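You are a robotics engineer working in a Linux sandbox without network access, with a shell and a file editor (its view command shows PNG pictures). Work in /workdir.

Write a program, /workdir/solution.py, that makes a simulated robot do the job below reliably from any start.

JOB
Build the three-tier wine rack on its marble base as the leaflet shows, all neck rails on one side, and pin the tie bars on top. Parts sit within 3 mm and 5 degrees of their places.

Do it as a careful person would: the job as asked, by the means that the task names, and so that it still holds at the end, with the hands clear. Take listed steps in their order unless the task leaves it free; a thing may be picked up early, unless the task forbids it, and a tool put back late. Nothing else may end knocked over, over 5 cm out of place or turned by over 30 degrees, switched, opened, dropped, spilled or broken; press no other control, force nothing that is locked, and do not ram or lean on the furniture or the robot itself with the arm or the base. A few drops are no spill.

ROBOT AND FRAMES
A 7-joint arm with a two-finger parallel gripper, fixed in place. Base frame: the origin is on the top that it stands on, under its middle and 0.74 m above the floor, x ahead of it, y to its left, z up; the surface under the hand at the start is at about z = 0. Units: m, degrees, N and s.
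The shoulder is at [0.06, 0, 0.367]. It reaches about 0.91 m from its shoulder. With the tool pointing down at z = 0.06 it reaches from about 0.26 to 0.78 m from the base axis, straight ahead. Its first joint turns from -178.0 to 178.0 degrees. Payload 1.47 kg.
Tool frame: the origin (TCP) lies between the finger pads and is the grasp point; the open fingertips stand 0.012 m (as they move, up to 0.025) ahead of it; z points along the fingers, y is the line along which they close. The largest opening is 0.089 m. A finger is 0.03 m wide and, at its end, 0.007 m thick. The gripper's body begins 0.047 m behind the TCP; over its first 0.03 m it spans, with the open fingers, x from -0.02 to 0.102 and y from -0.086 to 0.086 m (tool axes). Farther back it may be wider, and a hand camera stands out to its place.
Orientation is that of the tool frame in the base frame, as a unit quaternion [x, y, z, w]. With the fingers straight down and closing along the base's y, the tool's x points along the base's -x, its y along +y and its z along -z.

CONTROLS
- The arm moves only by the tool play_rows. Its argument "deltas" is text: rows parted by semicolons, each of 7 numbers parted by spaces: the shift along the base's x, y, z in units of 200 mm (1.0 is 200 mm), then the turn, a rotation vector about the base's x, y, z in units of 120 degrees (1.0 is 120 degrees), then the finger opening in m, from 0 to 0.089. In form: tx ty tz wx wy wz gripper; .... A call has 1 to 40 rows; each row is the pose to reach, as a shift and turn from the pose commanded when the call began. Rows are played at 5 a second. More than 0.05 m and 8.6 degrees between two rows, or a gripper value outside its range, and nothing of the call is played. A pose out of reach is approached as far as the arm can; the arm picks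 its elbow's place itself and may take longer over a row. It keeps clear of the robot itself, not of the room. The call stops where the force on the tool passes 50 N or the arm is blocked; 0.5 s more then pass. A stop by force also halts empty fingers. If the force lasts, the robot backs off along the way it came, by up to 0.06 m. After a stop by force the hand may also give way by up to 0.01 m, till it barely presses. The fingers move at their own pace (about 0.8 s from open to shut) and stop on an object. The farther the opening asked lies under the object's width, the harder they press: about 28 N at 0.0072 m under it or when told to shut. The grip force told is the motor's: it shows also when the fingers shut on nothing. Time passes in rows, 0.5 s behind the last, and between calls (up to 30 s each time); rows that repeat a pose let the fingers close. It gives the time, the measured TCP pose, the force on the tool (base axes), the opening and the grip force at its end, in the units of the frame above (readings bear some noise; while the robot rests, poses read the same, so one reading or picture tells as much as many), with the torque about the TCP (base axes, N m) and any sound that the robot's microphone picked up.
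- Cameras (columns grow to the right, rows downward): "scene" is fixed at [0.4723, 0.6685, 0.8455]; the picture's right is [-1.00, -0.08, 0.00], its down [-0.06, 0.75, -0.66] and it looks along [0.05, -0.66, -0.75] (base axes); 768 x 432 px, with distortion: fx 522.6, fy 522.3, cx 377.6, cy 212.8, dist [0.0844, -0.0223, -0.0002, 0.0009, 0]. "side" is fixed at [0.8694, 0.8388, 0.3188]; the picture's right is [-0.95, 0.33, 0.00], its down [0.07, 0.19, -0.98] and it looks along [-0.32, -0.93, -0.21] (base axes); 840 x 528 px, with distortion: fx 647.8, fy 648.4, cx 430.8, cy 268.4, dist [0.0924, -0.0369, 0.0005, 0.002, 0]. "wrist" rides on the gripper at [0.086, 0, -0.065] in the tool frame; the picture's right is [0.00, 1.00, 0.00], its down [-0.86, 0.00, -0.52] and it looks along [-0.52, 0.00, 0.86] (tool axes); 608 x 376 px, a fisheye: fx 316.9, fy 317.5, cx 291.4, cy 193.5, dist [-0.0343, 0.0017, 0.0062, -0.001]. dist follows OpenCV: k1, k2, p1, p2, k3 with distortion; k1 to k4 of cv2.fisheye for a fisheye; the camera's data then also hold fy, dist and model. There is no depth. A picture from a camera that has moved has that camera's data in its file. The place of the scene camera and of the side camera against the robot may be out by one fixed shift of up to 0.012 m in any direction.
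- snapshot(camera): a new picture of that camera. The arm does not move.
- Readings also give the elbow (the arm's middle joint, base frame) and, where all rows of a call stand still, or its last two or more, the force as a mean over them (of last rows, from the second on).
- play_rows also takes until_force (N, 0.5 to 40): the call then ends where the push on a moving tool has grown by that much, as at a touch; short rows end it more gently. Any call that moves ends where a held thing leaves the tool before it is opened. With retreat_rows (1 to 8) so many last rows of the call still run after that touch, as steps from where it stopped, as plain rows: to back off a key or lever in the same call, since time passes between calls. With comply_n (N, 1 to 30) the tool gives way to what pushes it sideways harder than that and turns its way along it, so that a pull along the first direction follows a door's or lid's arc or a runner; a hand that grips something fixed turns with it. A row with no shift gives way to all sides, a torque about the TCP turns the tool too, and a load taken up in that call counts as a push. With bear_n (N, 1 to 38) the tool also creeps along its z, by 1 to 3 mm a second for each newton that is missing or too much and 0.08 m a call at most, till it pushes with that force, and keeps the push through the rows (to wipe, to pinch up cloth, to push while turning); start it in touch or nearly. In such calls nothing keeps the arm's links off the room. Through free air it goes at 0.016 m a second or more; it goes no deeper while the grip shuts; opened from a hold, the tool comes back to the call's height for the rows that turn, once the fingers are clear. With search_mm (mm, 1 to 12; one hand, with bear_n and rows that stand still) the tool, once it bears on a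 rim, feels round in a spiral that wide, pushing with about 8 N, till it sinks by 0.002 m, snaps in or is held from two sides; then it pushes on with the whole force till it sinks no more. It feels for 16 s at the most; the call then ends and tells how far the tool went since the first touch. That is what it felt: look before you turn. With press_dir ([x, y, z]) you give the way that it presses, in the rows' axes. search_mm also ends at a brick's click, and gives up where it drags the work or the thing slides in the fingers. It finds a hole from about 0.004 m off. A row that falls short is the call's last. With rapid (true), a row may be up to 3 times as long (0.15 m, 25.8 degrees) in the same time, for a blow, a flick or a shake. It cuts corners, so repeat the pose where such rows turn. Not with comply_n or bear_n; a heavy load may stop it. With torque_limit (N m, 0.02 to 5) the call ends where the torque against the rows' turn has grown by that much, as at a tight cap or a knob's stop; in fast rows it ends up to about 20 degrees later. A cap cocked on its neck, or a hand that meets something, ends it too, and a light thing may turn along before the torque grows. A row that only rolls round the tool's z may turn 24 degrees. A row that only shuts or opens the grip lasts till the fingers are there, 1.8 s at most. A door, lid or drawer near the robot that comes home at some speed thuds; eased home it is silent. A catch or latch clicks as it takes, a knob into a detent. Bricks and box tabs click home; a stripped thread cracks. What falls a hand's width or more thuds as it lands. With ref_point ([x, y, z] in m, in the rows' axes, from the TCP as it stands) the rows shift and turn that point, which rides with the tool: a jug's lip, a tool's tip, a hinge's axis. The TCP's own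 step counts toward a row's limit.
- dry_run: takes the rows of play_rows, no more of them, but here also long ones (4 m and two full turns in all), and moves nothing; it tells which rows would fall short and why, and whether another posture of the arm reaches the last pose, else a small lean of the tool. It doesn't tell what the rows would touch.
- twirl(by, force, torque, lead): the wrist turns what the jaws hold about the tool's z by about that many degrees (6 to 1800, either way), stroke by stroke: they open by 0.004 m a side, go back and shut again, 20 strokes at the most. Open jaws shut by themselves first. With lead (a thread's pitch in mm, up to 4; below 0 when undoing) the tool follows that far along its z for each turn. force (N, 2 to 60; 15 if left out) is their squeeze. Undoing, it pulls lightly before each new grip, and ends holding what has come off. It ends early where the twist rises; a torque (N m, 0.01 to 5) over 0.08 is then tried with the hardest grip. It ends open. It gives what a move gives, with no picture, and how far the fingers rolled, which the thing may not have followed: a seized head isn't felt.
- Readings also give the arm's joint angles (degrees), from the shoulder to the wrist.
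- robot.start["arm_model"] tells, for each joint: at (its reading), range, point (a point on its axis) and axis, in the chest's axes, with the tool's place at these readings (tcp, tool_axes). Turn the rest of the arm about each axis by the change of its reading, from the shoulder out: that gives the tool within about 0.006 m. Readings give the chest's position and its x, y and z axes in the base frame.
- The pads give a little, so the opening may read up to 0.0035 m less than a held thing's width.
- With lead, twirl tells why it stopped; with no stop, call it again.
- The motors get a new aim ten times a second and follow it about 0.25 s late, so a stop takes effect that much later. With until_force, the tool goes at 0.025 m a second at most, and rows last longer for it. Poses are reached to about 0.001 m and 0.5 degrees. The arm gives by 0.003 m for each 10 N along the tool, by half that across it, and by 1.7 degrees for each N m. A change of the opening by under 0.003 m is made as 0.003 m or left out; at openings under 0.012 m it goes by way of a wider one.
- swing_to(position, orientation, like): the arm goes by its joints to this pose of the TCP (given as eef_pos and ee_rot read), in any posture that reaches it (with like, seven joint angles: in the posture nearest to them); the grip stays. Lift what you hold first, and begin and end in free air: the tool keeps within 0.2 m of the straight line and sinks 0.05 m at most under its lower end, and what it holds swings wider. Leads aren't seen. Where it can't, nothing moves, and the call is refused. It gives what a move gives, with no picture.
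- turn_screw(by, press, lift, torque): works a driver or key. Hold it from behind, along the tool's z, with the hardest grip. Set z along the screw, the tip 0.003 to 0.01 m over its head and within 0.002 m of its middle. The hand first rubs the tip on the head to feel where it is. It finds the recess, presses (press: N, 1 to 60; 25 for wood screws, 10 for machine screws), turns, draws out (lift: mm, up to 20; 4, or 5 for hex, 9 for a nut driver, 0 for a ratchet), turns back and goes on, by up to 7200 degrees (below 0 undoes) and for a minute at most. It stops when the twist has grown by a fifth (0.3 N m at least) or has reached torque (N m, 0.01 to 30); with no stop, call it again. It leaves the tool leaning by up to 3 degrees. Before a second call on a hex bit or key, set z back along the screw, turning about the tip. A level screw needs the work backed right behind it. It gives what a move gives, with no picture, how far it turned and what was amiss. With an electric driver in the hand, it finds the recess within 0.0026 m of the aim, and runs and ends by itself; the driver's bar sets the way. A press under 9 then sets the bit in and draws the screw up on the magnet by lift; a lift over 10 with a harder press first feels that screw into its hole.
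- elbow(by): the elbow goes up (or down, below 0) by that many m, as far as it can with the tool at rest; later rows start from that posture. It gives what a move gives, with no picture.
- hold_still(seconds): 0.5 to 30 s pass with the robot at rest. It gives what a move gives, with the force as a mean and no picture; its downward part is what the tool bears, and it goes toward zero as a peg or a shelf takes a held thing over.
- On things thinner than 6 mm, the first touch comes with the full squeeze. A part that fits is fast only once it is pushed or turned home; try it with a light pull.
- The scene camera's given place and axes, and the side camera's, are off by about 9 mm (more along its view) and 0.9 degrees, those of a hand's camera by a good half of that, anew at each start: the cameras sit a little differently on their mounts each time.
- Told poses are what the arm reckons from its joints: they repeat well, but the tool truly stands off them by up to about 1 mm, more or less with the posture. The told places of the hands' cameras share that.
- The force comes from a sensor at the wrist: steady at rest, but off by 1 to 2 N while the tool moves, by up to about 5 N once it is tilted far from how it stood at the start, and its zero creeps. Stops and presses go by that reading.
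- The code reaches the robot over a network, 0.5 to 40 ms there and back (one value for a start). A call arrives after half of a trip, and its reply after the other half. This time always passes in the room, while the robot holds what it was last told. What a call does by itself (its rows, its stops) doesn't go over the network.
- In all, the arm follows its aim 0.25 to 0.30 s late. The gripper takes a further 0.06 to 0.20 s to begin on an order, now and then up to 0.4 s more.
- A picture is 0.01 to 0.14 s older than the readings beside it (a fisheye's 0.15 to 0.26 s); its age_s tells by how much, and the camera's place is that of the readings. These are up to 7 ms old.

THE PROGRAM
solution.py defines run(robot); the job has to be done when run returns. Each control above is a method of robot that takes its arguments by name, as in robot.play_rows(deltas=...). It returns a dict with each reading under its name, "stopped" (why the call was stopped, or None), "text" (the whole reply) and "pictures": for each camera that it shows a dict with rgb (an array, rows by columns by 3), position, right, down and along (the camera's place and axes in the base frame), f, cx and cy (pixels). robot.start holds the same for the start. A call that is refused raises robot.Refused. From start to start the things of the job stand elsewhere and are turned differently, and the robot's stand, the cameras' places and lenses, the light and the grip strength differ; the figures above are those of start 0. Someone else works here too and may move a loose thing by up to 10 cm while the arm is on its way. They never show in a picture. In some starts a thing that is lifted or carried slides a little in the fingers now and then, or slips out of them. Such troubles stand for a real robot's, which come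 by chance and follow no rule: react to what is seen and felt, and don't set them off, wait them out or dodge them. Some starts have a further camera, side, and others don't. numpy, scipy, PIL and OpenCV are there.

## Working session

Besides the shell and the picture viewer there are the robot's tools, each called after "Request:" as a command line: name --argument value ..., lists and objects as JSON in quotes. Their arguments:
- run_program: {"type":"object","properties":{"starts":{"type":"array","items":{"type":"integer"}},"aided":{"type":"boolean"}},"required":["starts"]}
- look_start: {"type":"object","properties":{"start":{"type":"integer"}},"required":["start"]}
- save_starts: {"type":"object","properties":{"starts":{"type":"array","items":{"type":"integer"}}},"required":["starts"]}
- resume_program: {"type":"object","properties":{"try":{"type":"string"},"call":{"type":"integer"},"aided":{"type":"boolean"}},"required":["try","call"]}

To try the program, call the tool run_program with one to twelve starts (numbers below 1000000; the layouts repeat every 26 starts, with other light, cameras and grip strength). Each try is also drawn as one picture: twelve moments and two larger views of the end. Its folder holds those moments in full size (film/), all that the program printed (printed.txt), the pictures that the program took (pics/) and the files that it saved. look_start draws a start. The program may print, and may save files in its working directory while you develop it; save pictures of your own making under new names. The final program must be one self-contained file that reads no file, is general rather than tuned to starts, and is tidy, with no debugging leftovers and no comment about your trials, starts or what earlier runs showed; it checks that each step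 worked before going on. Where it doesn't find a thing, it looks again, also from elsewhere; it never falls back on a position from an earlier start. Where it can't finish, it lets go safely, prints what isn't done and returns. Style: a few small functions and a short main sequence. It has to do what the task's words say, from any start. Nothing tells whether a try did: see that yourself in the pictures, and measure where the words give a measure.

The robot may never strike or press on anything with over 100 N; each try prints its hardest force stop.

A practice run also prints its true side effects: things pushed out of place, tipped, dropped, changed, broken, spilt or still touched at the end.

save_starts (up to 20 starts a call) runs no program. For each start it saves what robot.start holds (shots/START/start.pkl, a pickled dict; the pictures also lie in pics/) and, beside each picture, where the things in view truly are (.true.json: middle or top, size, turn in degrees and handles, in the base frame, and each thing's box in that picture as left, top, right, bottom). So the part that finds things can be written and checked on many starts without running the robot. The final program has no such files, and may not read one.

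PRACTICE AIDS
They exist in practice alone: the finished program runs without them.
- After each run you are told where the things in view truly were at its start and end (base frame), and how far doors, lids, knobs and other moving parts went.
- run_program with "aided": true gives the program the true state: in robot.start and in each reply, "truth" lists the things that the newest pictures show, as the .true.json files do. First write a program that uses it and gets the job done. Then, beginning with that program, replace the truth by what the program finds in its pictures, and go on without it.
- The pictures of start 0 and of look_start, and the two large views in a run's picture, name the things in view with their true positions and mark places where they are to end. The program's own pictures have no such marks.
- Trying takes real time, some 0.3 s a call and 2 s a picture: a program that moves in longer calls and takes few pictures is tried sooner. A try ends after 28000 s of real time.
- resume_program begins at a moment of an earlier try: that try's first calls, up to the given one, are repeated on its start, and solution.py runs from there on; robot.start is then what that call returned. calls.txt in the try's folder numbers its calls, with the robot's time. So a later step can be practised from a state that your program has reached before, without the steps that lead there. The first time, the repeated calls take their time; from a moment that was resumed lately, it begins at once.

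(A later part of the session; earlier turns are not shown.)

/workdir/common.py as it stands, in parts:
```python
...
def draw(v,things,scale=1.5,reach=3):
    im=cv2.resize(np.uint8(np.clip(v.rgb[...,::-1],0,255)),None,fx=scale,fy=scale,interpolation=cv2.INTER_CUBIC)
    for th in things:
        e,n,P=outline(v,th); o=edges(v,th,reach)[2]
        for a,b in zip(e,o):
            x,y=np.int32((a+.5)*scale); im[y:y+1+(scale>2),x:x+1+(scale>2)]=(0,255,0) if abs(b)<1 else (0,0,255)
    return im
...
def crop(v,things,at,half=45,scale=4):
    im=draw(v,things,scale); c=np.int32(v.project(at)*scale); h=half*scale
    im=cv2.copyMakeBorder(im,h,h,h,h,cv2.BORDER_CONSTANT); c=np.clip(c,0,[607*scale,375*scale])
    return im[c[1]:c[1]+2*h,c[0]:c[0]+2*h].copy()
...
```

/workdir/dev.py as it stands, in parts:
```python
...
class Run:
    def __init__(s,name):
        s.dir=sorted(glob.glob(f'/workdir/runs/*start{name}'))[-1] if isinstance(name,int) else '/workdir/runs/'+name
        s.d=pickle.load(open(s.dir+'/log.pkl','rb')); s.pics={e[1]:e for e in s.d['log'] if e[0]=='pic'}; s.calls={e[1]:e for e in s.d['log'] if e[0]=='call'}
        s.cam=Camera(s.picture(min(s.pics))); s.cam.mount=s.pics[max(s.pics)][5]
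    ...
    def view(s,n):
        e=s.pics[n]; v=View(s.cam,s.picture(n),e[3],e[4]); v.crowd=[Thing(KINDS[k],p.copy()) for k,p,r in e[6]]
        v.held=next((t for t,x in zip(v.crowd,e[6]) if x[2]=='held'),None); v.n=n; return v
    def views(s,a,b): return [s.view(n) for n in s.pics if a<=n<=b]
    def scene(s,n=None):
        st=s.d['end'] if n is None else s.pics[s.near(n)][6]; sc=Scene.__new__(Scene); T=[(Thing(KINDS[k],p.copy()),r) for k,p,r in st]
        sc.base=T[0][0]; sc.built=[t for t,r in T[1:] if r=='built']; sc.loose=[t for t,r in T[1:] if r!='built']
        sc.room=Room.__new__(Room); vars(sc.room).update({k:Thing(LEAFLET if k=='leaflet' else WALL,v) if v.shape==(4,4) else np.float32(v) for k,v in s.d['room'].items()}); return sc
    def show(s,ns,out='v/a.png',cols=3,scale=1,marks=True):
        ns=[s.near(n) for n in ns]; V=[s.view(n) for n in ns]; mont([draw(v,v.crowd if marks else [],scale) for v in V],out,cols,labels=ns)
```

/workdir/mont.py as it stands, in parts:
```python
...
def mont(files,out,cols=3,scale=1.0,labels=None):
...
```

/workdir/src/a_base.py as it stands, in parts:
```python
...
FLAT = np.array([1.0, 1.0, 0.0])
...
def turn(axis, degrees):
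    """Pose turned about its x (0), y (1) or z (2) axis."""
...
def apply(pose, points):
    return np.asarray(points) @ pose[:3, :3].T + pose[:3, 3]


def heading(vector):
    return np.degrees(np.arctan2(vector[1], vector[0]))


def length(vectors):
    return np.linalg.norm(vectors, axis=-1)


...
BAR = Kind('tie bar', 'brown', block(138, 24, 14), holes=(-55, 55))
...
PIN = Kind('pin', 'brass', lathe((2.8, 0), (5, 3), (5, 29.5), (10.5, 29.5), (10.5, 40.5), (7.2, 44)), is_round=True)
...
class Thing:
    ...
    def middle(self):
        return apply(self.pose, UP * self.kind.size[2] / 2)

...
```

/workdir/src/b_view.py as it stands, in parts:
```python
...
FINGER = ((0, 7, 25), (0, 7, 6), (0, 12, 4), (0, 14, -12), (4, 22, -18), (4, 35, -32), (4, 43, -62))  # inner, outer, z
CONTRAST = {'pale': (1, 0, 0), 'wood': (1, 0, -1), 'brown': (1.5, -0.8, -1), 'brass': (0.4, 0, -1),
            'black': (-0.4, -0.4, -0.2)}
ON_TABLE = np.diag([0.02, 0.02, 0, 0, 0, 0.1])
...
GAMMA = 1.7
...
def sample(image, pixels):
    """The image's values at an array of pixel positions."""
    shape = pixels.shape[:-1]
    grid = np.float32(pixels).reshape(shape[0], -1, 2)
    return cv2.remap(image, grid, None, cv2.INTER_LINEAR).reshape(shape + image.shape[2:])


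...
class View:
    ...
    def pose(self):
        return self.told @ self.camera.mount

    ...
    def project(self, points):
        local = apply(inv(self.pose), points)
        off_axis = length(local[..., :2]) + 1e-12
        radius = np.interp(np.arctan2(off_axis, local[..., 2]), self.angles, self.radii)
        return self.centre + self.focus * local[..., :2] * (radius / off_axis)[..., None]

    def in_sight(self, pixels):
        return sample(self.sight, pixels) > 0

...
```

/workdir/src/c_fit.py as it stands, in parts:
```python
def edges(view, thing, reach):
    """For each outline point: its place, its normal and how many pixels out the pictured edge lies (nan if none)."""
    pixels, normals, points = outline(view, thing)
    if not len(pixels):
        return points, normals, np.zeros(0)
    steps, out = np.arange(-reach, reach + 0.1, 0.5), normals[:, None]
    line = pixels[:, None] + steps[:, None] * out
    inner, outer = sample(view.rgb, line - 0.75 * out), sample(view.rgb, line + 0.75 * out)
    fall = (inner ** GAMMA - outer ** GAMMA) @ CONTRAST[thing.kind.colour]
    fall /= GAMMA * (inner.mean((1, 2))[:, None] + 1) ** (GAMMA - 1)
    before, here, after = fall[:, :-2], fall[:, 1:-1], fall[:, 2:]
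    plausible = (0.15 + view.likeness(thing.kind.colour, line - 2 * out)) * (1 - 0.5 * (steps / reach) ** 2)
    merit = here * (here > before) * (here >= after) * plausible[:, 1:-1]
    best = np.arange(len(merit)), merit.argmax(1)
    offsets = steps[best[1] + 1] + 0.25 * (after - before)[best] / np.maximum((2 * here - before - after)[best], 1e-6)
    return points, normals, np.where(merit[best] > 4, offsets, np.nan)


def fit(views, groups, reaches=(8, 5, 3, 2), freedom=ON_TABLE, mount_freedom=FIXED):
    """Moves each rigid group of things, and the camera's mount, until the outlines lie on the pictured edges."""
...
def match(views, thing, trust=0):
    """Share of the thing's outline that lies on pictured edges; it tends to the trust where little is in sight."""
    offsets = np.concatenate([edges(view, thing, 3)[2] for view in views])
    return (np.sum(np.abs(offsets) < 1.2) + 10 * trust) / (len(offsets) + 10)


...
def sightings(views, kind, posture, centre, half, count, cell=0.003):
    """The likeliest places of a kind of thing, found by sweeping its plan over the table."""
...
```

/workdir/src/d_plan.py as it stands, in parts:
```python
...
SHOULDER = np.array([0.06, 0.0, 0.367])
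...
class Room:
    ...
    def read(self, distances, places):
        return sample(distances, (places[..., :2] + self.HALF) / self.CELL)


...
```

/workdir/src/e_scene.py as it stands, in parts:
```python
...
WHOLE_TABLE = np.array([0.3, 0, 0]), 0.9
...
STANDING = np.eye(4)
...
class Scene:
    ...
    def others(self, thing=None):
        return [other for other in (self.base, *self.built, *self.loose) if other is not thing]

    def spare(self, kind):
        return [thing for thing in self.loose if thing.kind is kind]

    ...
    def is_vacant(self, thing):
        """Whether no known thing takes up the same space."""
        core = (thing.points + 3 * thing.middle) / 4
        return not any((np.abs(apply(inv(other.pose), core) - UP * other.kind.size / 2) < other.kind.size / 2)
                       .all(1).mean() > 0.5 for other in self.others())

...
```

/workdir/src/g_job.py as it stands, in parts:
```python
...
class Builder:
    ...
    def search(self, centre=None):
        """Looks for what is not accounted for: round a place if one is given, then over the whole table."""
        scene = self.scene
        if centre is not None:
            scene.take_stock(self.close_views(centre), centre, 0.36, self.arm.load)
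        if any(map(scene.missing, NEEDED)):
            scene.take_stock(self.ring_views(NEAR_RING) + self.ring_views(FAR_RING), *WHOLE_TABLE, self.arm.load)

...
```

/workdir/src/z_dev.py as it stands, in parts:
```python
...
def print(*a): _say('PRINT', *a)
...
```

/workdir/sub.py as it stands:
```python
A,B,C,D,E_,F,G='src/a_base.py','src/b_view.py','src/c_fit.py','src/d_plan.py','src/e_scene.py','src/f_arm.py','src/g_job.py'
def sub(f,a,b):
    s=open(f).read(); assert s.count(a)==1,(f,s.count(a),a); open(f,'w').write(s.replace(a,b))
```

```bash
cd /workdir; awk '($1>=345 && $1<=380) || ($1>=443 && $1<=460)' runs/011_start213/trace.txt | cut -c1-170; python3 - <<'E'
from dev import *
r=Run(213); print([n for n in r.pics if n>450]); r.show([452,457,459,461],cols=2)
E
```

```text
 345  643.5    play_rows 15    (546.8 -312.4 294.0) F [-0.5, 0.4, 3.4] T [0.08, 0.08, 0.0] g 0.024 
 345  643.5    let go; on base (-102.4 1.0 271.0) gave (0.9 -0.4 -2.0)
 349  647.4    seen [0.44]
 349  647.4 INSTALL 15 tie bar
 349  647.4  pick tie bar (281.8 -66.4 7.0) up 1.00 cost 0.94 pitch 0 tip (0.0 0.0 5.0) open 0.039 aside (0.0 0.0) az -16 r 0.23 z 0.03 tw -77
 352  653.9    fit tie bar  (0.0 0.2 0.0) [-0.  0. -0.] m 0.93>0.94
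 356  661.2    fit tie bar HELD (-0.4 0.0 0.1) [ 0.  -0.6 -0. ] m 0.49>0.64
 357  663.4    play_rows  stopped in row 9: the held thi   (282.1 -66.5 130.3) F [0.0, -0.2, -0.1] T [0.01, -0.01, -0.01] g 0.0 
 357  663.4 PRINT Setback: the tie bar slipped out of the fingers.
 366  679.8  stock 3 views; missing {} fallen [] 0s
 366  679.8 INSTALL 15 tie bar
 366  679.8  pick tie bar (279.4 -65.6 7.0) up 1.00 cost 0.96 pitch 0 tip (0.0 0.0 5.0) open 0.039 aside (0.0 0.0) az -16 r 0.23 z 0.03 tw -78
 370  689.6    fit tie bar  (0.0 -0.5 0.0) [0. 0. 0.] m 0.87>0.93
 374  696.9    fit tie bar HELD (-0.3 0.0 0.8) [-0.  -0.4 -0. ] m 0.61>0.69
 375  699.4  place
 379  705.5    fit tie bar HELD (0.2 0.0 -0.7) [ 0.   0.5 -0. ] m 0.57>0.61
 379  705.5    fit marble base  (-0.1 -0.5 -0.0) [-0.  -0.   0.1] m 0.43>0.43
 445  837.2    seen [0.77]
 445  837.2 INSTALL 19 pin
 445  837.2  pick pin (346.2 -182.7 22.0) up 1.00 cost 0.85 pitch 0 tip (1.6 5.8 32.0) open 0.036 aside (0.0 0.0) az -31 r 0.34 z 0.06 tw 106
 449  847.7    fit pin  (-0.1 0.0 -0.0) [ 0. -0. -0.] m 0.68>0.68
 453  855.0    fit pin HELD (-0.8 -0.0 -0.6) [ 0.   0.1 -0. ] m 0.00>0.36
 454  857.2    play_rows  stopped in row 9: the held thi  thud (347.8 -177.3 156.9) F [0.1, -0.2, -0.2] T [0.02, 0.01, -0.01] g 0.0 
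 454  857.2 PRINT Setback: the pin slipped out of the fingers.
[453, 457, 459, 461]
```

View /workdir/v/a.png

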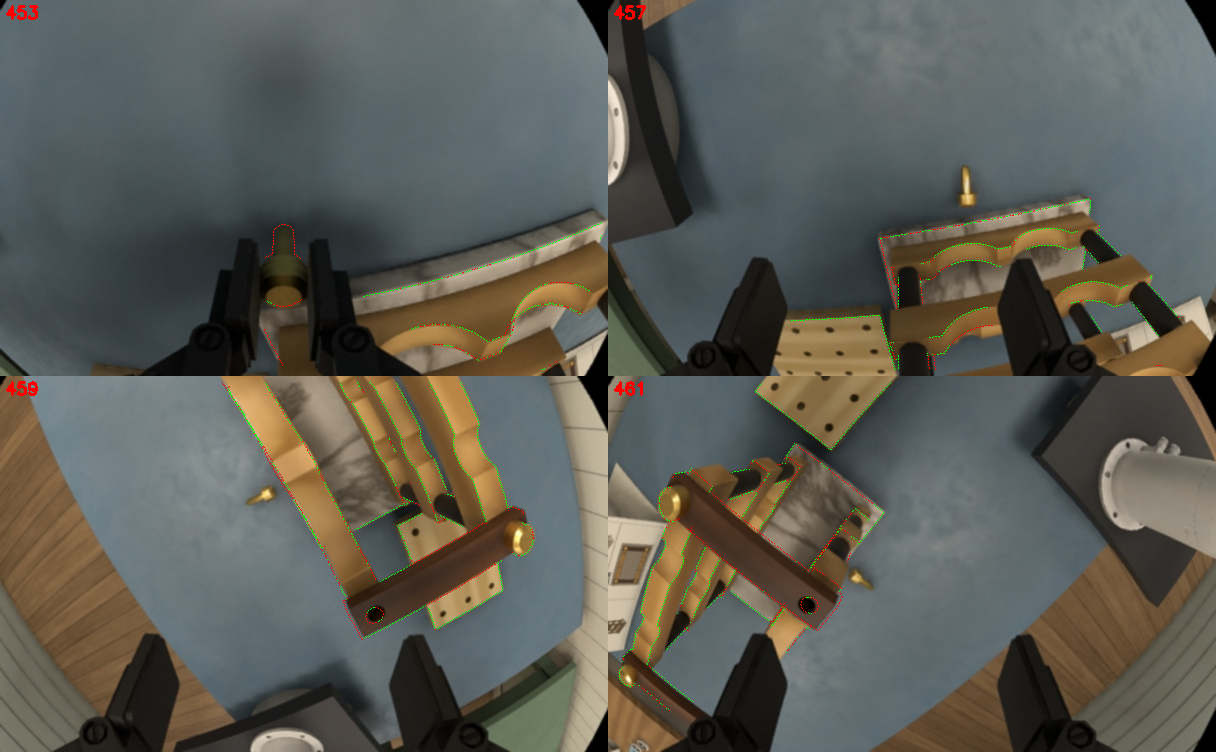

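```bash
cd /workdir; python3 - <<'E'
from dev import *
r=Run(214); V=r.views(2,38); sc=r.scene(45); print([v.n for v in V],[np.round(t.middle,3) for t in sc.spare(PIN)])
for v in V: v.crowd=sc.others()
for t in sightings(V,PIN,STANDING,*WHOLE_TABLE,30):
    m0=t.middle; ok=sc.room.read(sc.room.edge,t.middle[None])>0 and sc.is_vacant(t); fit(V,[[t]]); print(np.round(m0[:2],3),ok,round(match(V,t),2),end=' | ')
mont([draw(v,sc.others(),1) for v in (V[3],V[0],V[-2],V[-1])],'v/a.png',2)
E
```

```text
Traceback (most recent call last):
  File "<stdin>", line 2, in <module>
  File "/workdir/dev.py", line 7, in __init__
    s.d=pickle.load(open(s.dir+'/log.pkl','rb')); s.pics={e[1]:e for e in s.d['log'] if e[0]=='pic'}; s.calls={e[1]:e for e in s.d['log'] if e[0]=='call'}
                    ~~~~^^^^^^^^^^^^^^^^^^^^^^^
FileNotFoundError: [Errno 2] No such file or directory: '/workdir/runs/012_start214/log.pkl'
```

View /workdir/v/a.png

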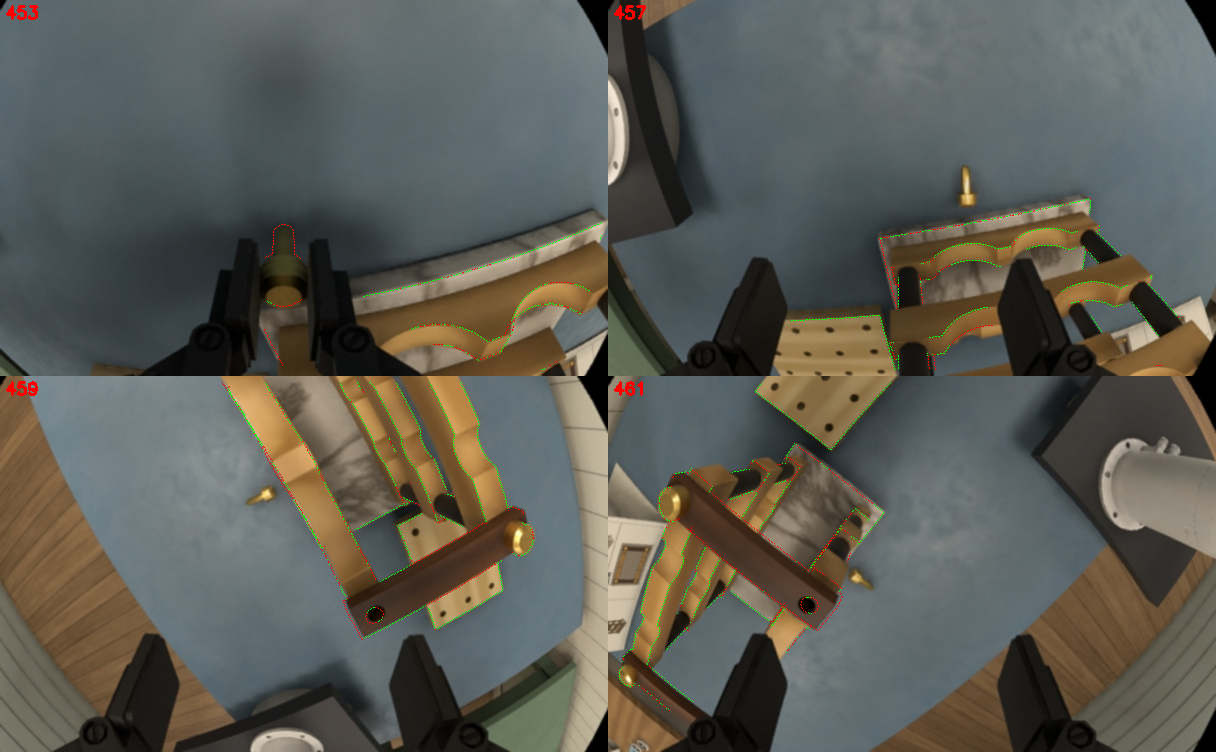

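```bash
cd /workdir; sed -i "s#sorted(glob.glob(f'/workdir/runs/\*start{name}'))\[-1\]#sorted(glob.glob(f'/workdir/runs/*start{name}/log.pkl'))[-1][:-8]#" dev.py; python3 - <<'E'
from dev import *
r=Run(214); V=r.views(2,38); sc=r.scene(45); print([v.n for v in V],[np.round(t.middle,3) for t in sc.spare(PIN)])
for v in V: v.crowd=sc.others()
for t in sightings(V,PIN,STANDING,*WHOLE_TABLE,30):
    m0=t.middle; ok=sc.room.read(sc.room.edge,t.middle[None])>0 and sc.is_vacant(t); fit(V,[[t]]); print(np.round(m0[:2],3),ok,round(match(V,t),2),end=' | ')
mont([draw(v,sc.others(),1) for v in (V[3],V[0],V[-2],V[-1])],'v/a.png',2)
E
```

```text
[4, 6, 8, 10, 14, 18, 21, 23, 25, 30, 34, 38] [array([ 0.3  , -0.535,  0.022]), array([0.362, 0.008, 0.022])]
[0.363 0.006] False 0.38 | [ 0.3   -0.537] False 0.09 | [ 0.873 -0.132] False 0.61 | [-0.222 -0.024] [False] 0.22 | [0.777 0.105] False 0.5 | [0.492 0.066] False 0.53 | [-0.156  0.132] True 0.15 | [ 0.873 -0.324] False 0.67 | [ 0.813 -0.204] False 0.8 | [0.555 0.099] False 0.6 | [ 0.825 -0.273] False 0.69 | [ 0.444 -0.153] False 0.55 | [ 0.036 -0.225] True 0.63 | [ 0.921 -0.771] [False] 0.21 | [0.111 0.225] [False] 0.04 | [ 0.927 -0.735] [False] 0.25 | [ 0.258 -0.21 ] True 0.67 | [0.048 0.285] [False] 0.11 | [ 0.24 -0.33] True 0.23 | [ 0.588 -0.195] False 0.49 | [-0.261  0.12 ] [False] 0.13 | [0.114 0.195] [False] 0.17 | [ 1.146 -0.06 ] [False] 0.06 | [-0.21  -0.165] [False] 0.15 | [ 0.654 -0.063] False 0.54 | [ 0.063 -0.336] True 0.2 | [ 0.765 -0.348] False 0.55 | [ 0.135 -0.333] True 0.13 | [-0.276  0.213] [False] 0.0 | [-0.273  0.057] [False] 0.03 | 
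```

View /workdir/v/a.png

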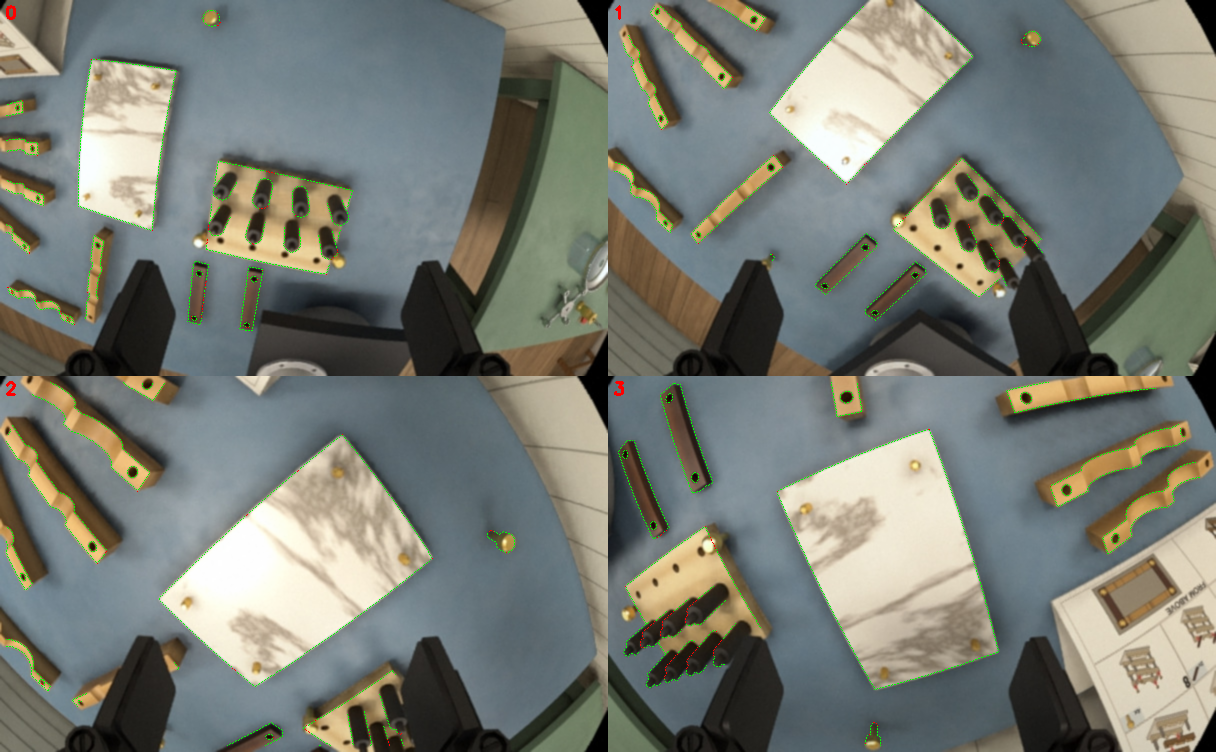

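```bash
cd /workdir; cat > stats.py <<'E'
import sys,re,glob,numpy as np
for d in sorted(glob.glob(f'runs/{sys.argv[1]}*')):
    L=open(d+'/trace.txt').read().splitlines()
    print(d[5:],'seen',' '.join(l.split('seen')[1].strip(' []').replace('0.','.').replace(',','')+('|' if ',' in l else '') for l in L if ' seen ' in l))
    for l in L:
        m=re.search(r'HELD \((.*)\) \[(.*)\] m (.*)>(.*)',l)
        if m and '212' not in d:
            v=np.array(m[1].split(),float); w=np.array(m[2].split(),float)
            if np.abs(v).max()>1.6 or np.abs(w).max()>1.2: print('    ',l[:110])
        m=re.search(r'gave \((.*)\)',l)
        if m and np.abs(np.array(m[1].split(),float)[:2]).max()>1.7: print('    ',l[:110])
E
python3 stats.py 011
```

```text
011_start212 seen .96 .87 .25 .82 .4 .54 .25 .42 .08 .07 .07 .88
      132  258.0    let go; on base (-185.6 -27.6 20.0) gave (1.8 0.4 -1.1)
      470  870.1    let go; on base (103.1 51.1 196.3) gave (2.3 0.9 -5.3)
011_start213 seen .87 .92 1.0 .66 .79 .85 .09 .5 .93 1.0 .6 .89 .27 .99 .44 .29 .64 .89 .77
       54  101.2    fit neck rail HELD (-1.9 0.0 1.2) [ 0.  -0.8 -0. ] m 0.46>0.78
       56  107.0    let go; on base (0.2 55.1 41.4) gave (2.4 0.1 -2.5)
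       89  163.2    fit belly rail HELD (-0.3 0.0 2.1) [ 0.  -0.9 -0. ] m 0.44>0.62
       92  170.3    fit belly rail HELD (-0.6 -0.0 1.7) [ 0.  -0.5 -0. ] m 0.59>0.92
      225  420.0    fit belly rail HELD (-0.1 -0.0 2.0) [-0.  -0.6  0. ] m 0.39>0.59
011_start214 seen .33 .9 .45
011_start215 seen .89 .54 .89 .97 .61 .88 .14 .53 .5 .87 .26 .91 .05 .52 .04 .03 .16 .16 .16 .13 .7 .11 .32 .43 .3 .32 .03 .12 .19 .26 .18 .31 .01 .05 .05 .02 .08 .13 .08 .21|
       44   80.0    fit neck rail HELD (1.2 -0.0 -1.7) [ 0.   0.6 -0. ] m 0.12>0.52
      261  468.5    fit neck rail HELD (0.9 0.0 -2.0) [-0.  0.  0.] m 0.01>0.47
      318  566.7    fit tie bar HELD (-0.0 0.0 -2.0) [ 0.   1.3 -0. ] m 0.13>0.42
011_start216 seen .82 .9 .18 .87 .87 .6 .49 .65 .81 .73 .79 .88 .63 .57 .17 .5 .56 .64 .9 .69 .56 .6 .82 .93 .85 .86 .71 .67 .81 .9 1.0 1.0 .76 .89 .69 .35 .7 .69 .46 .81|
011_start217 seen .9 .9 .91 .68 .11 .25 .39 .1 1.0 .97 1.0 .84 .97 .91 .15 .45 .73 .58 .35 .95 .72 .84 .89 .74 .79 .94 .75 .74 .97 1.0 .95 1.0 .64 .91 .23 .57 .82 .59 .42 .78|
      127  229.5    let go; on base (73.2 -254.1 19.5) gave (2.3 0.8 -1.4)
011_start218 seen .23 .85 .29 .92 .86 .85 .53 .61 .18 .79 .91 .85 .9 .73 .06 .33 .85 .65 .9 .75 .8 .54 .88 .53 .93 .51 .86 .6 .82 .62 .95 1.0 .7 .89 .64 .38 .8 .7 .69 .61|
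      195  355.4    fit belly rail HELD (1.2 0.0 -1.8) [-0.   0.5  0. ] m 0.18>0.45
      290  518.1    fit neck rail HELD (0.8 0.0 -1.9) [-0.   0.9  0. ] m 0.06>0.46
      328  585.6    fit tie bar HELD (0.4 0.0 -2.0) [ 0.   1.1 -0. ] m 0.23>0.53
      344  614.2    fit tie bar HELD (-1.8 0.0 1.3) [ 0.  -0.5 -0. ] m 0.30>0.53
011_start219 seen .74 .86 .89 .58 .88 .8
       40   78.0    fit neck rail HELD (-0.9 0.0 1.9) [ 0.  -0.6 -0. ] m 0.49>0.52
```

```bash
cd /workdir; cat > t11.py <<'E'
from dev import *
pairs=[]
for s in (209,213,216,217,218):
    r=Run(s); prev=None
    for n in r.pics:
        if any(x[2]=='held' for x in r.pics[n][6]):
            v=r.view(n)
            if prev is not None and prev is not True: pairs.append((s,prev,v)); prev=True
            elif prev is None: prev=v
        else: prev=None
pickle.dump(len(pairs),open('/tmp/x','wb'))
def infit(v,G,free,reaches):
    t=v.held; t.pose=v.tool@inv(G); m0=match([v],t); fit([v],[[t]],reaches,np.kron(np.eye(2),v.tool[:3,:3])@np.diag(free)); return inv(t.pose)@v.tool,m0,match([v],t)
def diff(k,G1,G2):
    pts=k.holes*FLAT if len(k.holes) else np.zeros((1,3)); d=apply(inv(G2),pts)-apply(inv(G1),pts); return d.mean(0)*1000,np.degrees(Rotation.from_matrix(G2[:3,:3].T@G1[:3,:3]).as_rotvec())
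G0s=[inv(a.held.pose)@a.tool for s,a,b in pairs]
if __name__=='__main__':
  for name,f1,f2 in (('jaws',[.003,0,.003,0,.03,0],[.003,0,.003,0,.03,0]),('free',[.0005,.001,.0005,.01,.005,.01],[.003,.001,.003,.01,.03,.01]),('free2',[.003,.001,.003,.01,.03,.01],[.003,.001,.003,.01,.03,.01])):
    R={}
    for (s,a,b),G0 in zip(pairs,G0s):
        G1,_,m1=infit(a,G0,f1,(5,3,2,2)); G2,m0,m2=infit(b,G1,f2,(16,12,8,5,3,2,2)); k=a.held.kind
        d,w=diff(k,G1,G2); d0,w0=diff(k,G0,G2); R.setdefault(k.name,[]).append([d[0],d[2],w[1],d0[0],d0[2],w0[1],m1,m0,m2])
    for k,x in R.items():
        x=np.array(x); print(name,k[:5],len(x),'rms',np.round(np.sqrt((x[:,:6]**2).mean(0)),1),'max',np.round(np.abs(x[:,:6]).max(0),1),'m',np.round(np.median(x[:,6:],0),2),np.round(x[:,6:].min(0),2))
E
time python3 t11.py
```

```text
jaws neck  15 rms [0.9 1.3 0.5 1.  1.5 0.5] max [2.  4.4 1.6 1.8 4.2 1.6] m [0.56 0.44 0.55] [0. 0. 0.]
jaws belly 23 rms [0.5 1.2 0.4 0.7 1.7 0.4] max [1.4 2.9 0.7 1.5 4.9 1.3] m [0.75 0.6  0.71] [0.18 0.   0.16]
jaws post 40 rms [0.5 0.4 0.1 0.5 0.4 0.1] max [0.9 1.2 0.4 1.  1.5 0.4] m [0.42 0.55 0.67] [0.08 0.16 0.18]
jaws tie b 12 rms [1.  1.5 0.7 1.1 1.4 0.7] max [2.1 3.1 1.5 2.6 2.9 1.6] m [0.72 0.48 0.54] [0.41 0.19 0.32]
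jaws pin 17 rms [0.3 0.4 0.1 0.5 0.5 0.1] max [0.6 0.7 0.2 1.1 0.9 0.2] m [0.53 0.54 0.56] [0.33 0.39 0.43]
free neck  15 rms [0.6 0.8 0.3 0.6 0.8 0.3] max [1.9 1.5 0.7 1.8 1.4 0.6] m [0.97 0.65 0.94] [0.93 0.26 0.73]
free belly 23 rms [0.5 0.6 0.2 0.6 0.6 0.3] max [1.4 1.  0.7 1.6 1.  0.8] m [0.97 0.78 0.93] [0.84 0.13 0.8 ]
free post 40 rms [0.5 0.3 0.1 0.6 0.3 0.1] max [0.9 0.9 0.2 0.9 0.9 0.2] m [0.61 0.69 0.83] [0.08 0.24 0.57]
free tie b 12 rms [0.2 0.8 0.3 0.3 0.9 0.2] max [0.4 2.  0.5 0.4 2.  0.5] m [0.82 0.55 0.62] [0.71 0.37 0.53]
free pin 17 rms [0.4 0.4 0.1 0.4 0.4 0.1] max [0.9 0.7 0.2 1.1 0.7 0.2] m [0.51 0.53 0.64] [0.33 0.31 0.44]
free2 neck  15 rms [0.7 1.  0.3 0.6 0.9 0.2] max [2.  1.9 0.6 1.9 2.2 0.5] m [0.96 0.63 0.94] [0.93 0.25 0.71]
free2 belly 23 rms [0.3 0.5 0.2 0.7 0.8 0.4] max [0.7 1.2 0.3 1.6 1.6 1.1] m [0.97 0.77 0.93] [0.89 0.1  0.8 ]
free2 post 40 rms [0.5 0.4 0.1 0.6 0.3 0.2] max [1.  1.1 0.3 0.9 0.9 0.3] m [0.62 0.68 0.83] [0.15 0.38 0.66]
free2 tie b 12 rms [0.2 0.7 0.4 0.3 0.9 0.2] max [0.4 1.9 0.6 0.4 2.1 0.5] m [0.85 0.53 0.62] [0.78 0.38 0.54]
free2 pin 17 rms [0.3 0.5 0.1 0.5 0.5 0.1] max [0.7 0.9 0.2 1.2 1.  0.3] m [0.59 0.49 0.62] [0.4  0.34 0.44]
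real	0m20.589s
user	0m19.608s
sys	0m1.513s
```

```bash
cd /workdir; cat > t12.py <<'E'
from dev import *
SEATED=np.diag([0.002,0.002,0.002,0.015,0.015,0.015])
def chk(V,t):
    p=t.pose; m=t.middle; fit(V,[[t]],(8,5,3,2),SEATED); o='%s %.0f/%.1f'%(t.kind.name[:2],100*match(V,t,1),1000*length(t.middle-m)); t.pose=p; return o
for s in map(int,sys.argv[1:]):
    r=Run(s); ns=[int(l.split()[0]) for l in open(r.dir+'/trace.txt') if ' seen ' in l and ',' not in l]; out=[]
    for n in ns:
        v=r.view(n); k=sum(x[2]=='built' for x in r.pics[n][6])-1; out.append(chk([v],v.crowd[k]))
    print(s,' '.join(out))
    V=r.views(ns[-1]+1,999)[-3:]
    if V:
        for v in V: v.crowd=V[0].crowd
        print('   end',' '.join(chk(V,t) for t in V[0].crowd[1:k+1]))
E
python3 t12.py 213 215 216 217 218
```

```text
213 ne 91/0.4 be 98/0.5 po 96/0.1 po 99/0.6 po 98/0.4 po 100/0.4 ne 77/1.0 be 96/0.7 po 90/0.3 po 97/0.1 po 99/0.6 po 95/0.3 ne 88/0.8 be 99/0.6 ti 49/1.1 ti 50/1.0 pi 74/0.6 pi 72/0.3 pi 100/0.7
   end ne 83/0.6 be 82/0.9 po 100/0.3 po 92/0.6 po 86/0.8 po 91/0.8 ne 91/0.3 be 75/0.5 po 97/0.2 po 99/0.6 po 97/0.7 po 68/0.9 ne 95/0.2 be 94/0.6 ti 84/0.7 ti 45/1.6 pi 100/0.4 pi 100/0.0 pi 80/0.7
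215 ne 87/0.8 be 95/1.0 po 99/0.5 po 97/0.1 po 100/0.6 po 100/0.4 ne 92/1.2 be 81/0.4 po 78/1.0 po 89/0.5 po 100/0.8 po 93/0.3 ne 89/1.7 be 86/0.7 ti 9/0.9 ti 7/1.0 pi 16/0.0 pi 16/0.0 pi 14/0.0 pi 22/1.1
   end ne 95/1.3 be 12/0.2 po 28/0.1 po 37/0.0 po 21/0.0 po 30/0.1 ne 5/1.8 be 18/1.1 po 19/0.0 po 26/0.0 po 18/0.0 po 27/0.1 ne 2/0.1 be 6/0.8 ti 6/1.4 ti 5/0.8 pi 15/0.1 pi 26/0.5 pi 8/0.0 pi 26/0.2
216 ne 86/0.7 be 93/0.7 po 99/1.2 po 100/0.6 po 99/0.4 po 99/0.8 ne 81/1.0 be 86/0.8 po 94/0.4 po 99/0.5 po 96/0.6 po 92/0.5 ne 96/0.8 be 92/0.7 ti 42/1.0 ti 53/0.5 pi 95/0.8 pi 67/0.7 pi 95/0.2 pi 78/0.2
   end ne 80/1.3 be 74/1.2 po 83/0.6 po 94/0.4 po 88/0.5 po 95/0.7 ne 69/0.8 be 71/1.5 po 78/0.3 po 88/0.3 po 94/0.2 po 99/0.6 ne 78/0.3 be 89/0.4 ti 58/0.7 ti 42/0.9 pi 73/0.4 pi 73/0.8 pi 78/1.1 pi 64/0.5
217 ne 88/0.1 be 96/1.1 po 100/0.7 po 100/0.8 po 99/1.7 po 99/0.8 ne 87/1.4 be 95/1.4 po 100/0.1 po 98/0.3 po 99/0.4 po 100/0.5 ne 98/0.3 be 91/0.7 ti 46/1.5 ti 45/0.2 pi 75/0.2 pi 72/0.5 pi 92/1.0 pi 79/0.3
   end ne 88/1.4 be 86/0.4 po 88/0.6 po 74/0.2 po 95/1.1 po 94/0.3 ne 84/1.2 be 76/0.6 po 92/0.3 po 99/0.3 po 82/0.3 po 100/0.2 ne 83/1.1 be 93/0.4 ti 28/1.2 ti 54/0.9 pi 75/0.6 pi 68/0.5 pi 79/1.6 pi 81/0.4
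218 ne 84/1.1 be 89/1.1 po 100/1.1 po 99/0.6 po 92/0.6 po 93/0.6 ne 84/0.4 be 81/0.4 po 100/1.0 po 98/0.6 po 100/0.4 po 99/0.6 ne 91/0.1 be 94/0.5 ti 50/1.7 ti 54/0.8 pi 92/0.2 pi 74/0.3 pi 89/0.1 pi 92/0.7
   end ne 84/0.8 be 71/0.8 po 78/0.5 po 64/0.3 po 92/0.6 po 87/0.9 ne 87/0.9 be 70/1.5 po 85/0.5 po 82/0.6 po 93/0.8 po 99/0.6 ne 74/0.5 be 90/0.7 ti 55/0.7 ti 43/0.8 pi 87/0.4 pi 74/0.4 pi 82/0.5 pi 88/0.8
```

```bash
cd /workdir; python3 - <<'E'
from dev import *
r=Run(217); V=r.views(440,999)[-3:]; ims=[]
for v in V:
    for t in v.crowd[15:17]:
        if v.in_sight(v.project(t.middle[None]))[0]: ims.append(crop(v,v.crowd[15:21],t.middle,110,2))
ns=[int(l.split()[0]) for l in open(r.dir+'/trace.txt') if ' seen ' in l and ',' not in l]
v=r.view(ns[14]); ims.append(crop(v,v.crowd[15:16],v.crowd[15].middle,110,2))
mont(ims,'v/a.png',3)
for v in V:
    for t in v.crowd[13:17]:
        p=v.project(apply(t.pose,[[0.02*(t.kind is BAR),0,t.kind.size[2]]]))
        if v.in_sight(p)[0]: print(t.kind.name,np.round(sample(v.rgb,p)))
E
```

```text
neck rail [[212. 162.  94.]]
belly rail [[217. 168. 107.]]
tie bar [[83. 57. 41.]]
tie bar [[119.  89.  67.]]
neck rail [[226. 176. 112.]]
belly rail [[221. 171. 105.]]
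tie bar [[77. 52. 37.]]
neck rail [[178. 135.  74.]]
belly rail [[196. 142.  72.]]
tie bar [[71. 44. 30.]]
tie bar [[112.  80.  58.]]
```

View /workdir/v/a.png

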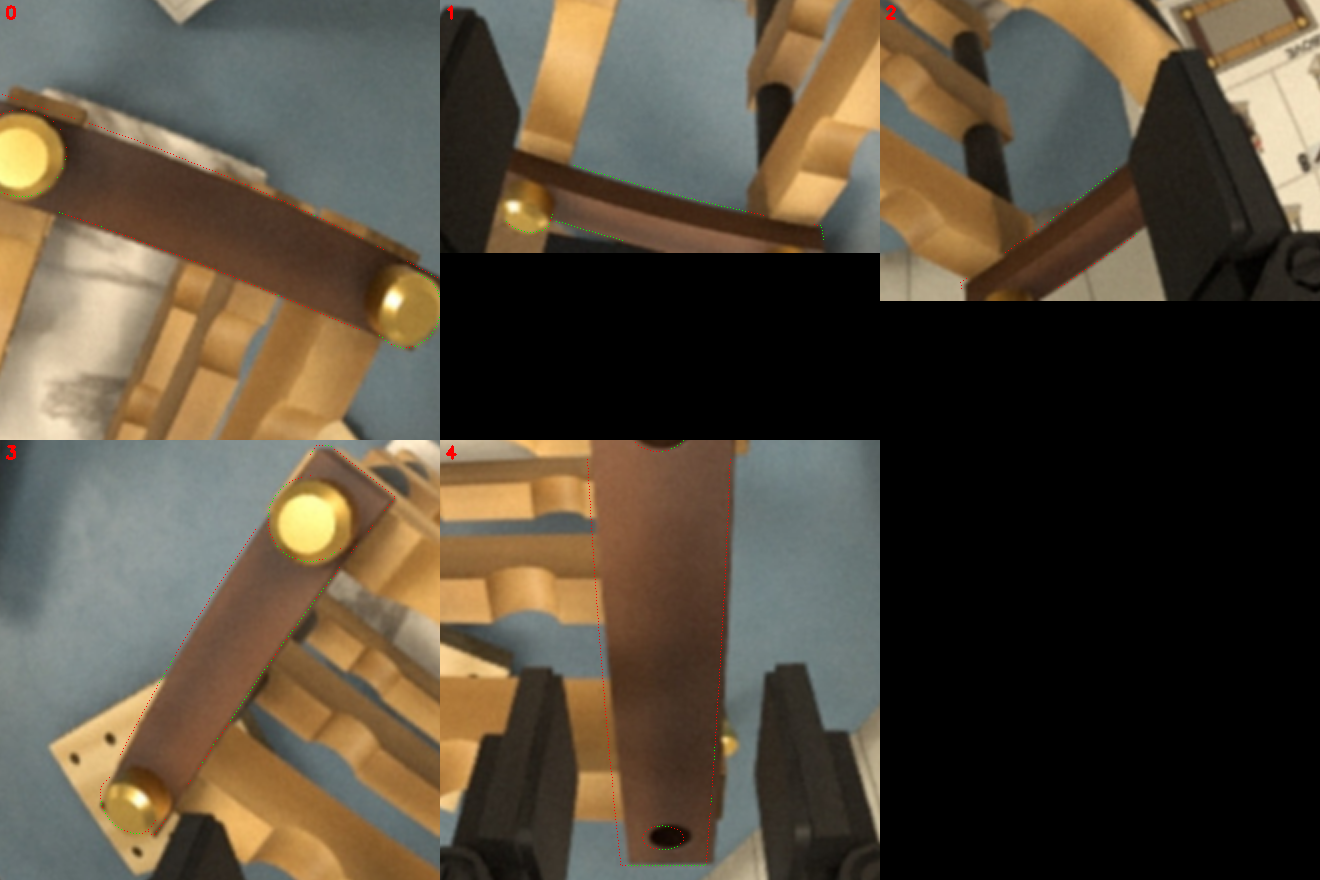

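```bash
cd /workdir; python3 - <<'E'
from sub import *
sub(B,"""CONTRAST = {'pale': (1, 0, 0), 'wood': (1, 0, -1), 'brown': (1.5, -0.8, -1), 'brass': (0.4, 0, -1),
            'black': (-0.4, -0.4, -0.2)}""","""CONTRASTS = {'pale': [(1, 0, 0)], 'wood': [(1, 0, -1)], 'brown': [(1.5, -0.8, -1), (0, -0.7, 0)],
             'brass': [(0.4, 0, -1)], 'black': [(-0.4, -0.4, -0.2)]}  # colour mixes that fall at a material's edge""")
sub(C,"fall = (inner ** GAMMA - outer ** GAMMA) @ CONTRAST[thing.kind.colour]","fall = np.inner(inner ** GAMMA - outer ** GAMMA, CONTRASTS[thing.kind.colour]).max(-1)")
E
python3 t12.py 213 215 216 217 218 | grep -o "ti [0-9/.]*" | tr '\n' ' '; sed -i "s/for name,f1,f2 in (.*/for name,f1,f2 in (('free',[0]*6,[.003,.001,.003,.01,.03,.01]),('f2',[0]*6,[.003,.002,.003,.02,.03,.02]),('f3',[0]*6,[.003,.003,.003,.03,.03,.03])):/" t11.py; python3 t11.py | cut -c1-140
```

```text
ti 80/1.2 ti 70/1.0 ti 88/0.8 ti 83/1.6 ti 8/0.9 ti 7/1.0 ti 8/1.0 ti 8/0.5 ti 89/1.5 ti 89/0.5 ti 83/1.0 ti 82/0.9 ti 85/1.6 ti 82/0.4 ti 78/0.9 ti 81/1.5 ti 90/1.8 ti 86/0.9 ti 79/0.6 ti 77/0.8 free neck  15 rms [0.6 0.8 0.2 0.6 0.8 0.2] max [1.8 1.5 0.6 1.8 1.5 0.6] m [0.61 0.38 0.93] [0.   0.   0.71]
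free belly 23 rms [0.6 0.6 0.3 0.6 0.6 0.3] max [1.5 1.  0.8 1.5 1.  0.8] m [0.65 0.71 0.94] [0.01 0.   0.79]
free post 40 rms [0.6 0.3 0.1 0.6 0.3 0.1] max [0.9 0.9 0.2 0.9 0.9 0.2] m [0.43 0.58 0.84] [0.07 0.18 0.61]
free tie b 12 rms [0.3 0.9 0.2 0.3 0.9 0.2] max [0.6 2.1 0.4 0.6 2.1 0.4] m [0.66 0.56 0.85] [0.28 0.19 0.78]
free pin 17 rms [0.4 0.4 0.1 0.4 0.4 0.1] max [1.  0.8 0.2 1.  0.8 0.2] m [0.41 0.51 0.65] [0.26 0.3  0.47]
f2 neck  15 rms [0.6 0.8 0.3 0.6 0.8 0.3] max [1.8 1.4 0.7 1.8 1.4 0.7] m [0.61 0.38 0.94] [0.   0.   0.73]
f2 belly 23 rms [0.6 0.6 0.3 0.6 0.6 0.3] max [1.5 1.  0.8 1.5 1.  0.8] m [0.65 0.71 0.93] [0.01 0.   0.8 ]
f2 post 40 rms [0.6 0.3 0.1 0.6 0.3 0.1] max [0.9 0.9 0.2 0.9 0.9 0.2] m [0.43 0.58 0.84] [0.07 0.18 0.61]
f2 tie b 12 rms [0.3 0.9 0.2 0.3 0.9 0.2] max [0.6 2.2 0.4 0.6 2.2 0.4] m [0.66 0.56 0.85] [0.28 0.19 0.78]
f2 pin 17 rms [0.4 0.4 0.1 0.4 0.4 0.1] max [1.1 0.8 0.2 1.1 0.8 0.2] m [0.41 0.51 0.65] [0.26 0.3  0.48]
f3 neck  15 rms [0.6 0.8 0.3 0.6 0.8 0.3] max [1.8 1.4 0.6 1.8 1.4 0.6] m [0.61 0.38 0.94] [0.   0.   0.71]
f3 belly 23 rms [0.6 0.6 0.3 0.6 0.6 0.3] max [1.6 1.1 0.8 1.6 1.1 0.8] m [0.65 0.71 0.94] [0.01 0.   0.8 ]
f3 post 40 rms [0.6 0.3 0.1 0.6 0.3 0.1] max [0.9 0.9 0.2 0.9 0.9 0.2] m [0.43 0.58 0.83] [0.07 0.18 0.63]
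f3 tie b 12 rms [0.3 0.9 0.2 0.3 0.9 0.2] max [0.6 2.2 0.4 0.6 2.2 0.4] m [0.66 0.56 0.85] [0.28 0.19 0.79]
f3 pin 17 rms [0.4 0.4 0.1 0.4 0.4 0.1] max [1.1 0.8 0.2 1.1 0.8 0.2] m [0.41 0.51 0.65] [0.26 0.3  0.47]
```

```bash
cd /workdir; cat > t13.py <<'E'
from dev import *
R={}
for s in (209,213,216,217,218):
    r=Run(s); aim=None; pose=None
    for n in range(1,max(r.calls)):
        if n in r.pics and pose is not None: aim=pose.copy()
        if n not in r.calls: continue
        _,_,name,kw,d=r.calls[n]; pose=np.array(d['eef_pos'])
        if name!='play_rows' or aim is None: continue
        rows=np.array([x.split() for x in kw['deltas'].split(';')],float); step=rows[-1,:3]*0.2; aim=aim+step
        if d['stopped']: aim=pose.copy(); continue
        az=heading(pose-SHOULDER); e=(pose-aim)@turn(2,az)[:3,:3]*1000
        k='pick' if kw.get('until_force')==6 and len(rows)<22 else 'seat' if kw.get('until_force')==15 else 'pre' if n+1 in r.calls and r.calls[n+1][3].get('until_force')==15 else 'hover' if n+1 in r.pics and n+3 in r.calls and r.calls[n+3][3].get('until_force')==15 else 'relax' if n-1 in r.calls and r.calls[n-1][3].get('until_force')==15 else 'open' if n-2 in r.calls and r.calls[n-2][3].get('until_force')==15 else 'shut' if n-1 in r.calls and r.calls[n-1][3].get('until_force')==6 and not kw.get('until_force') else None
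        if k: R.setdefault(k,[]).append([*e,*(np.array(d['contact_force'])@turn(2,az)[:3,:3])])
for k,x in R.items(): x=np.array(x); print(k,len(x),np.round(x.mean(0),2),np.round(x.std(0),2))
E
python3 t13.py
```

```text
pick 109 [ 0.11  0.09  0.07 -0.18  0.12 -0.03] [0.35 0.38 0.34 0.31 0.37 0.21]
shut 110 [ 0.12  0.08  0.05 -0.2   0.11  0.09] [0.35 0.38 0.35 0.37 0.4  0.38]
hover 150 [-0.19  0.1  -0.19 -0.22  0.14 -0.7 ] [0.56 0.38 0.4  0.33 0.37 0.45]
pre 150 [-0.16 -0.03  0.04 -0.24  0.13 -0.7 ] [0.39 0.4  0.34 0.32 0.38 0.46]
seat 111 [ 0.57 -0.08  2.3  -0.97  0.25  3.74] [0.53 0.35 1.93 0.91 0.48 2.42]
relax 113 [-0.05 -0.    0.05 -0.29  0.24  0.16] [0.29 0.27 0.22 0.42 0.43 0.75]
open 107 [ 0.04 -0.04  0.04 -0.12  0.23 -0.02] [0.32 0.3  0.22 0.3  0.39 0.22]
```

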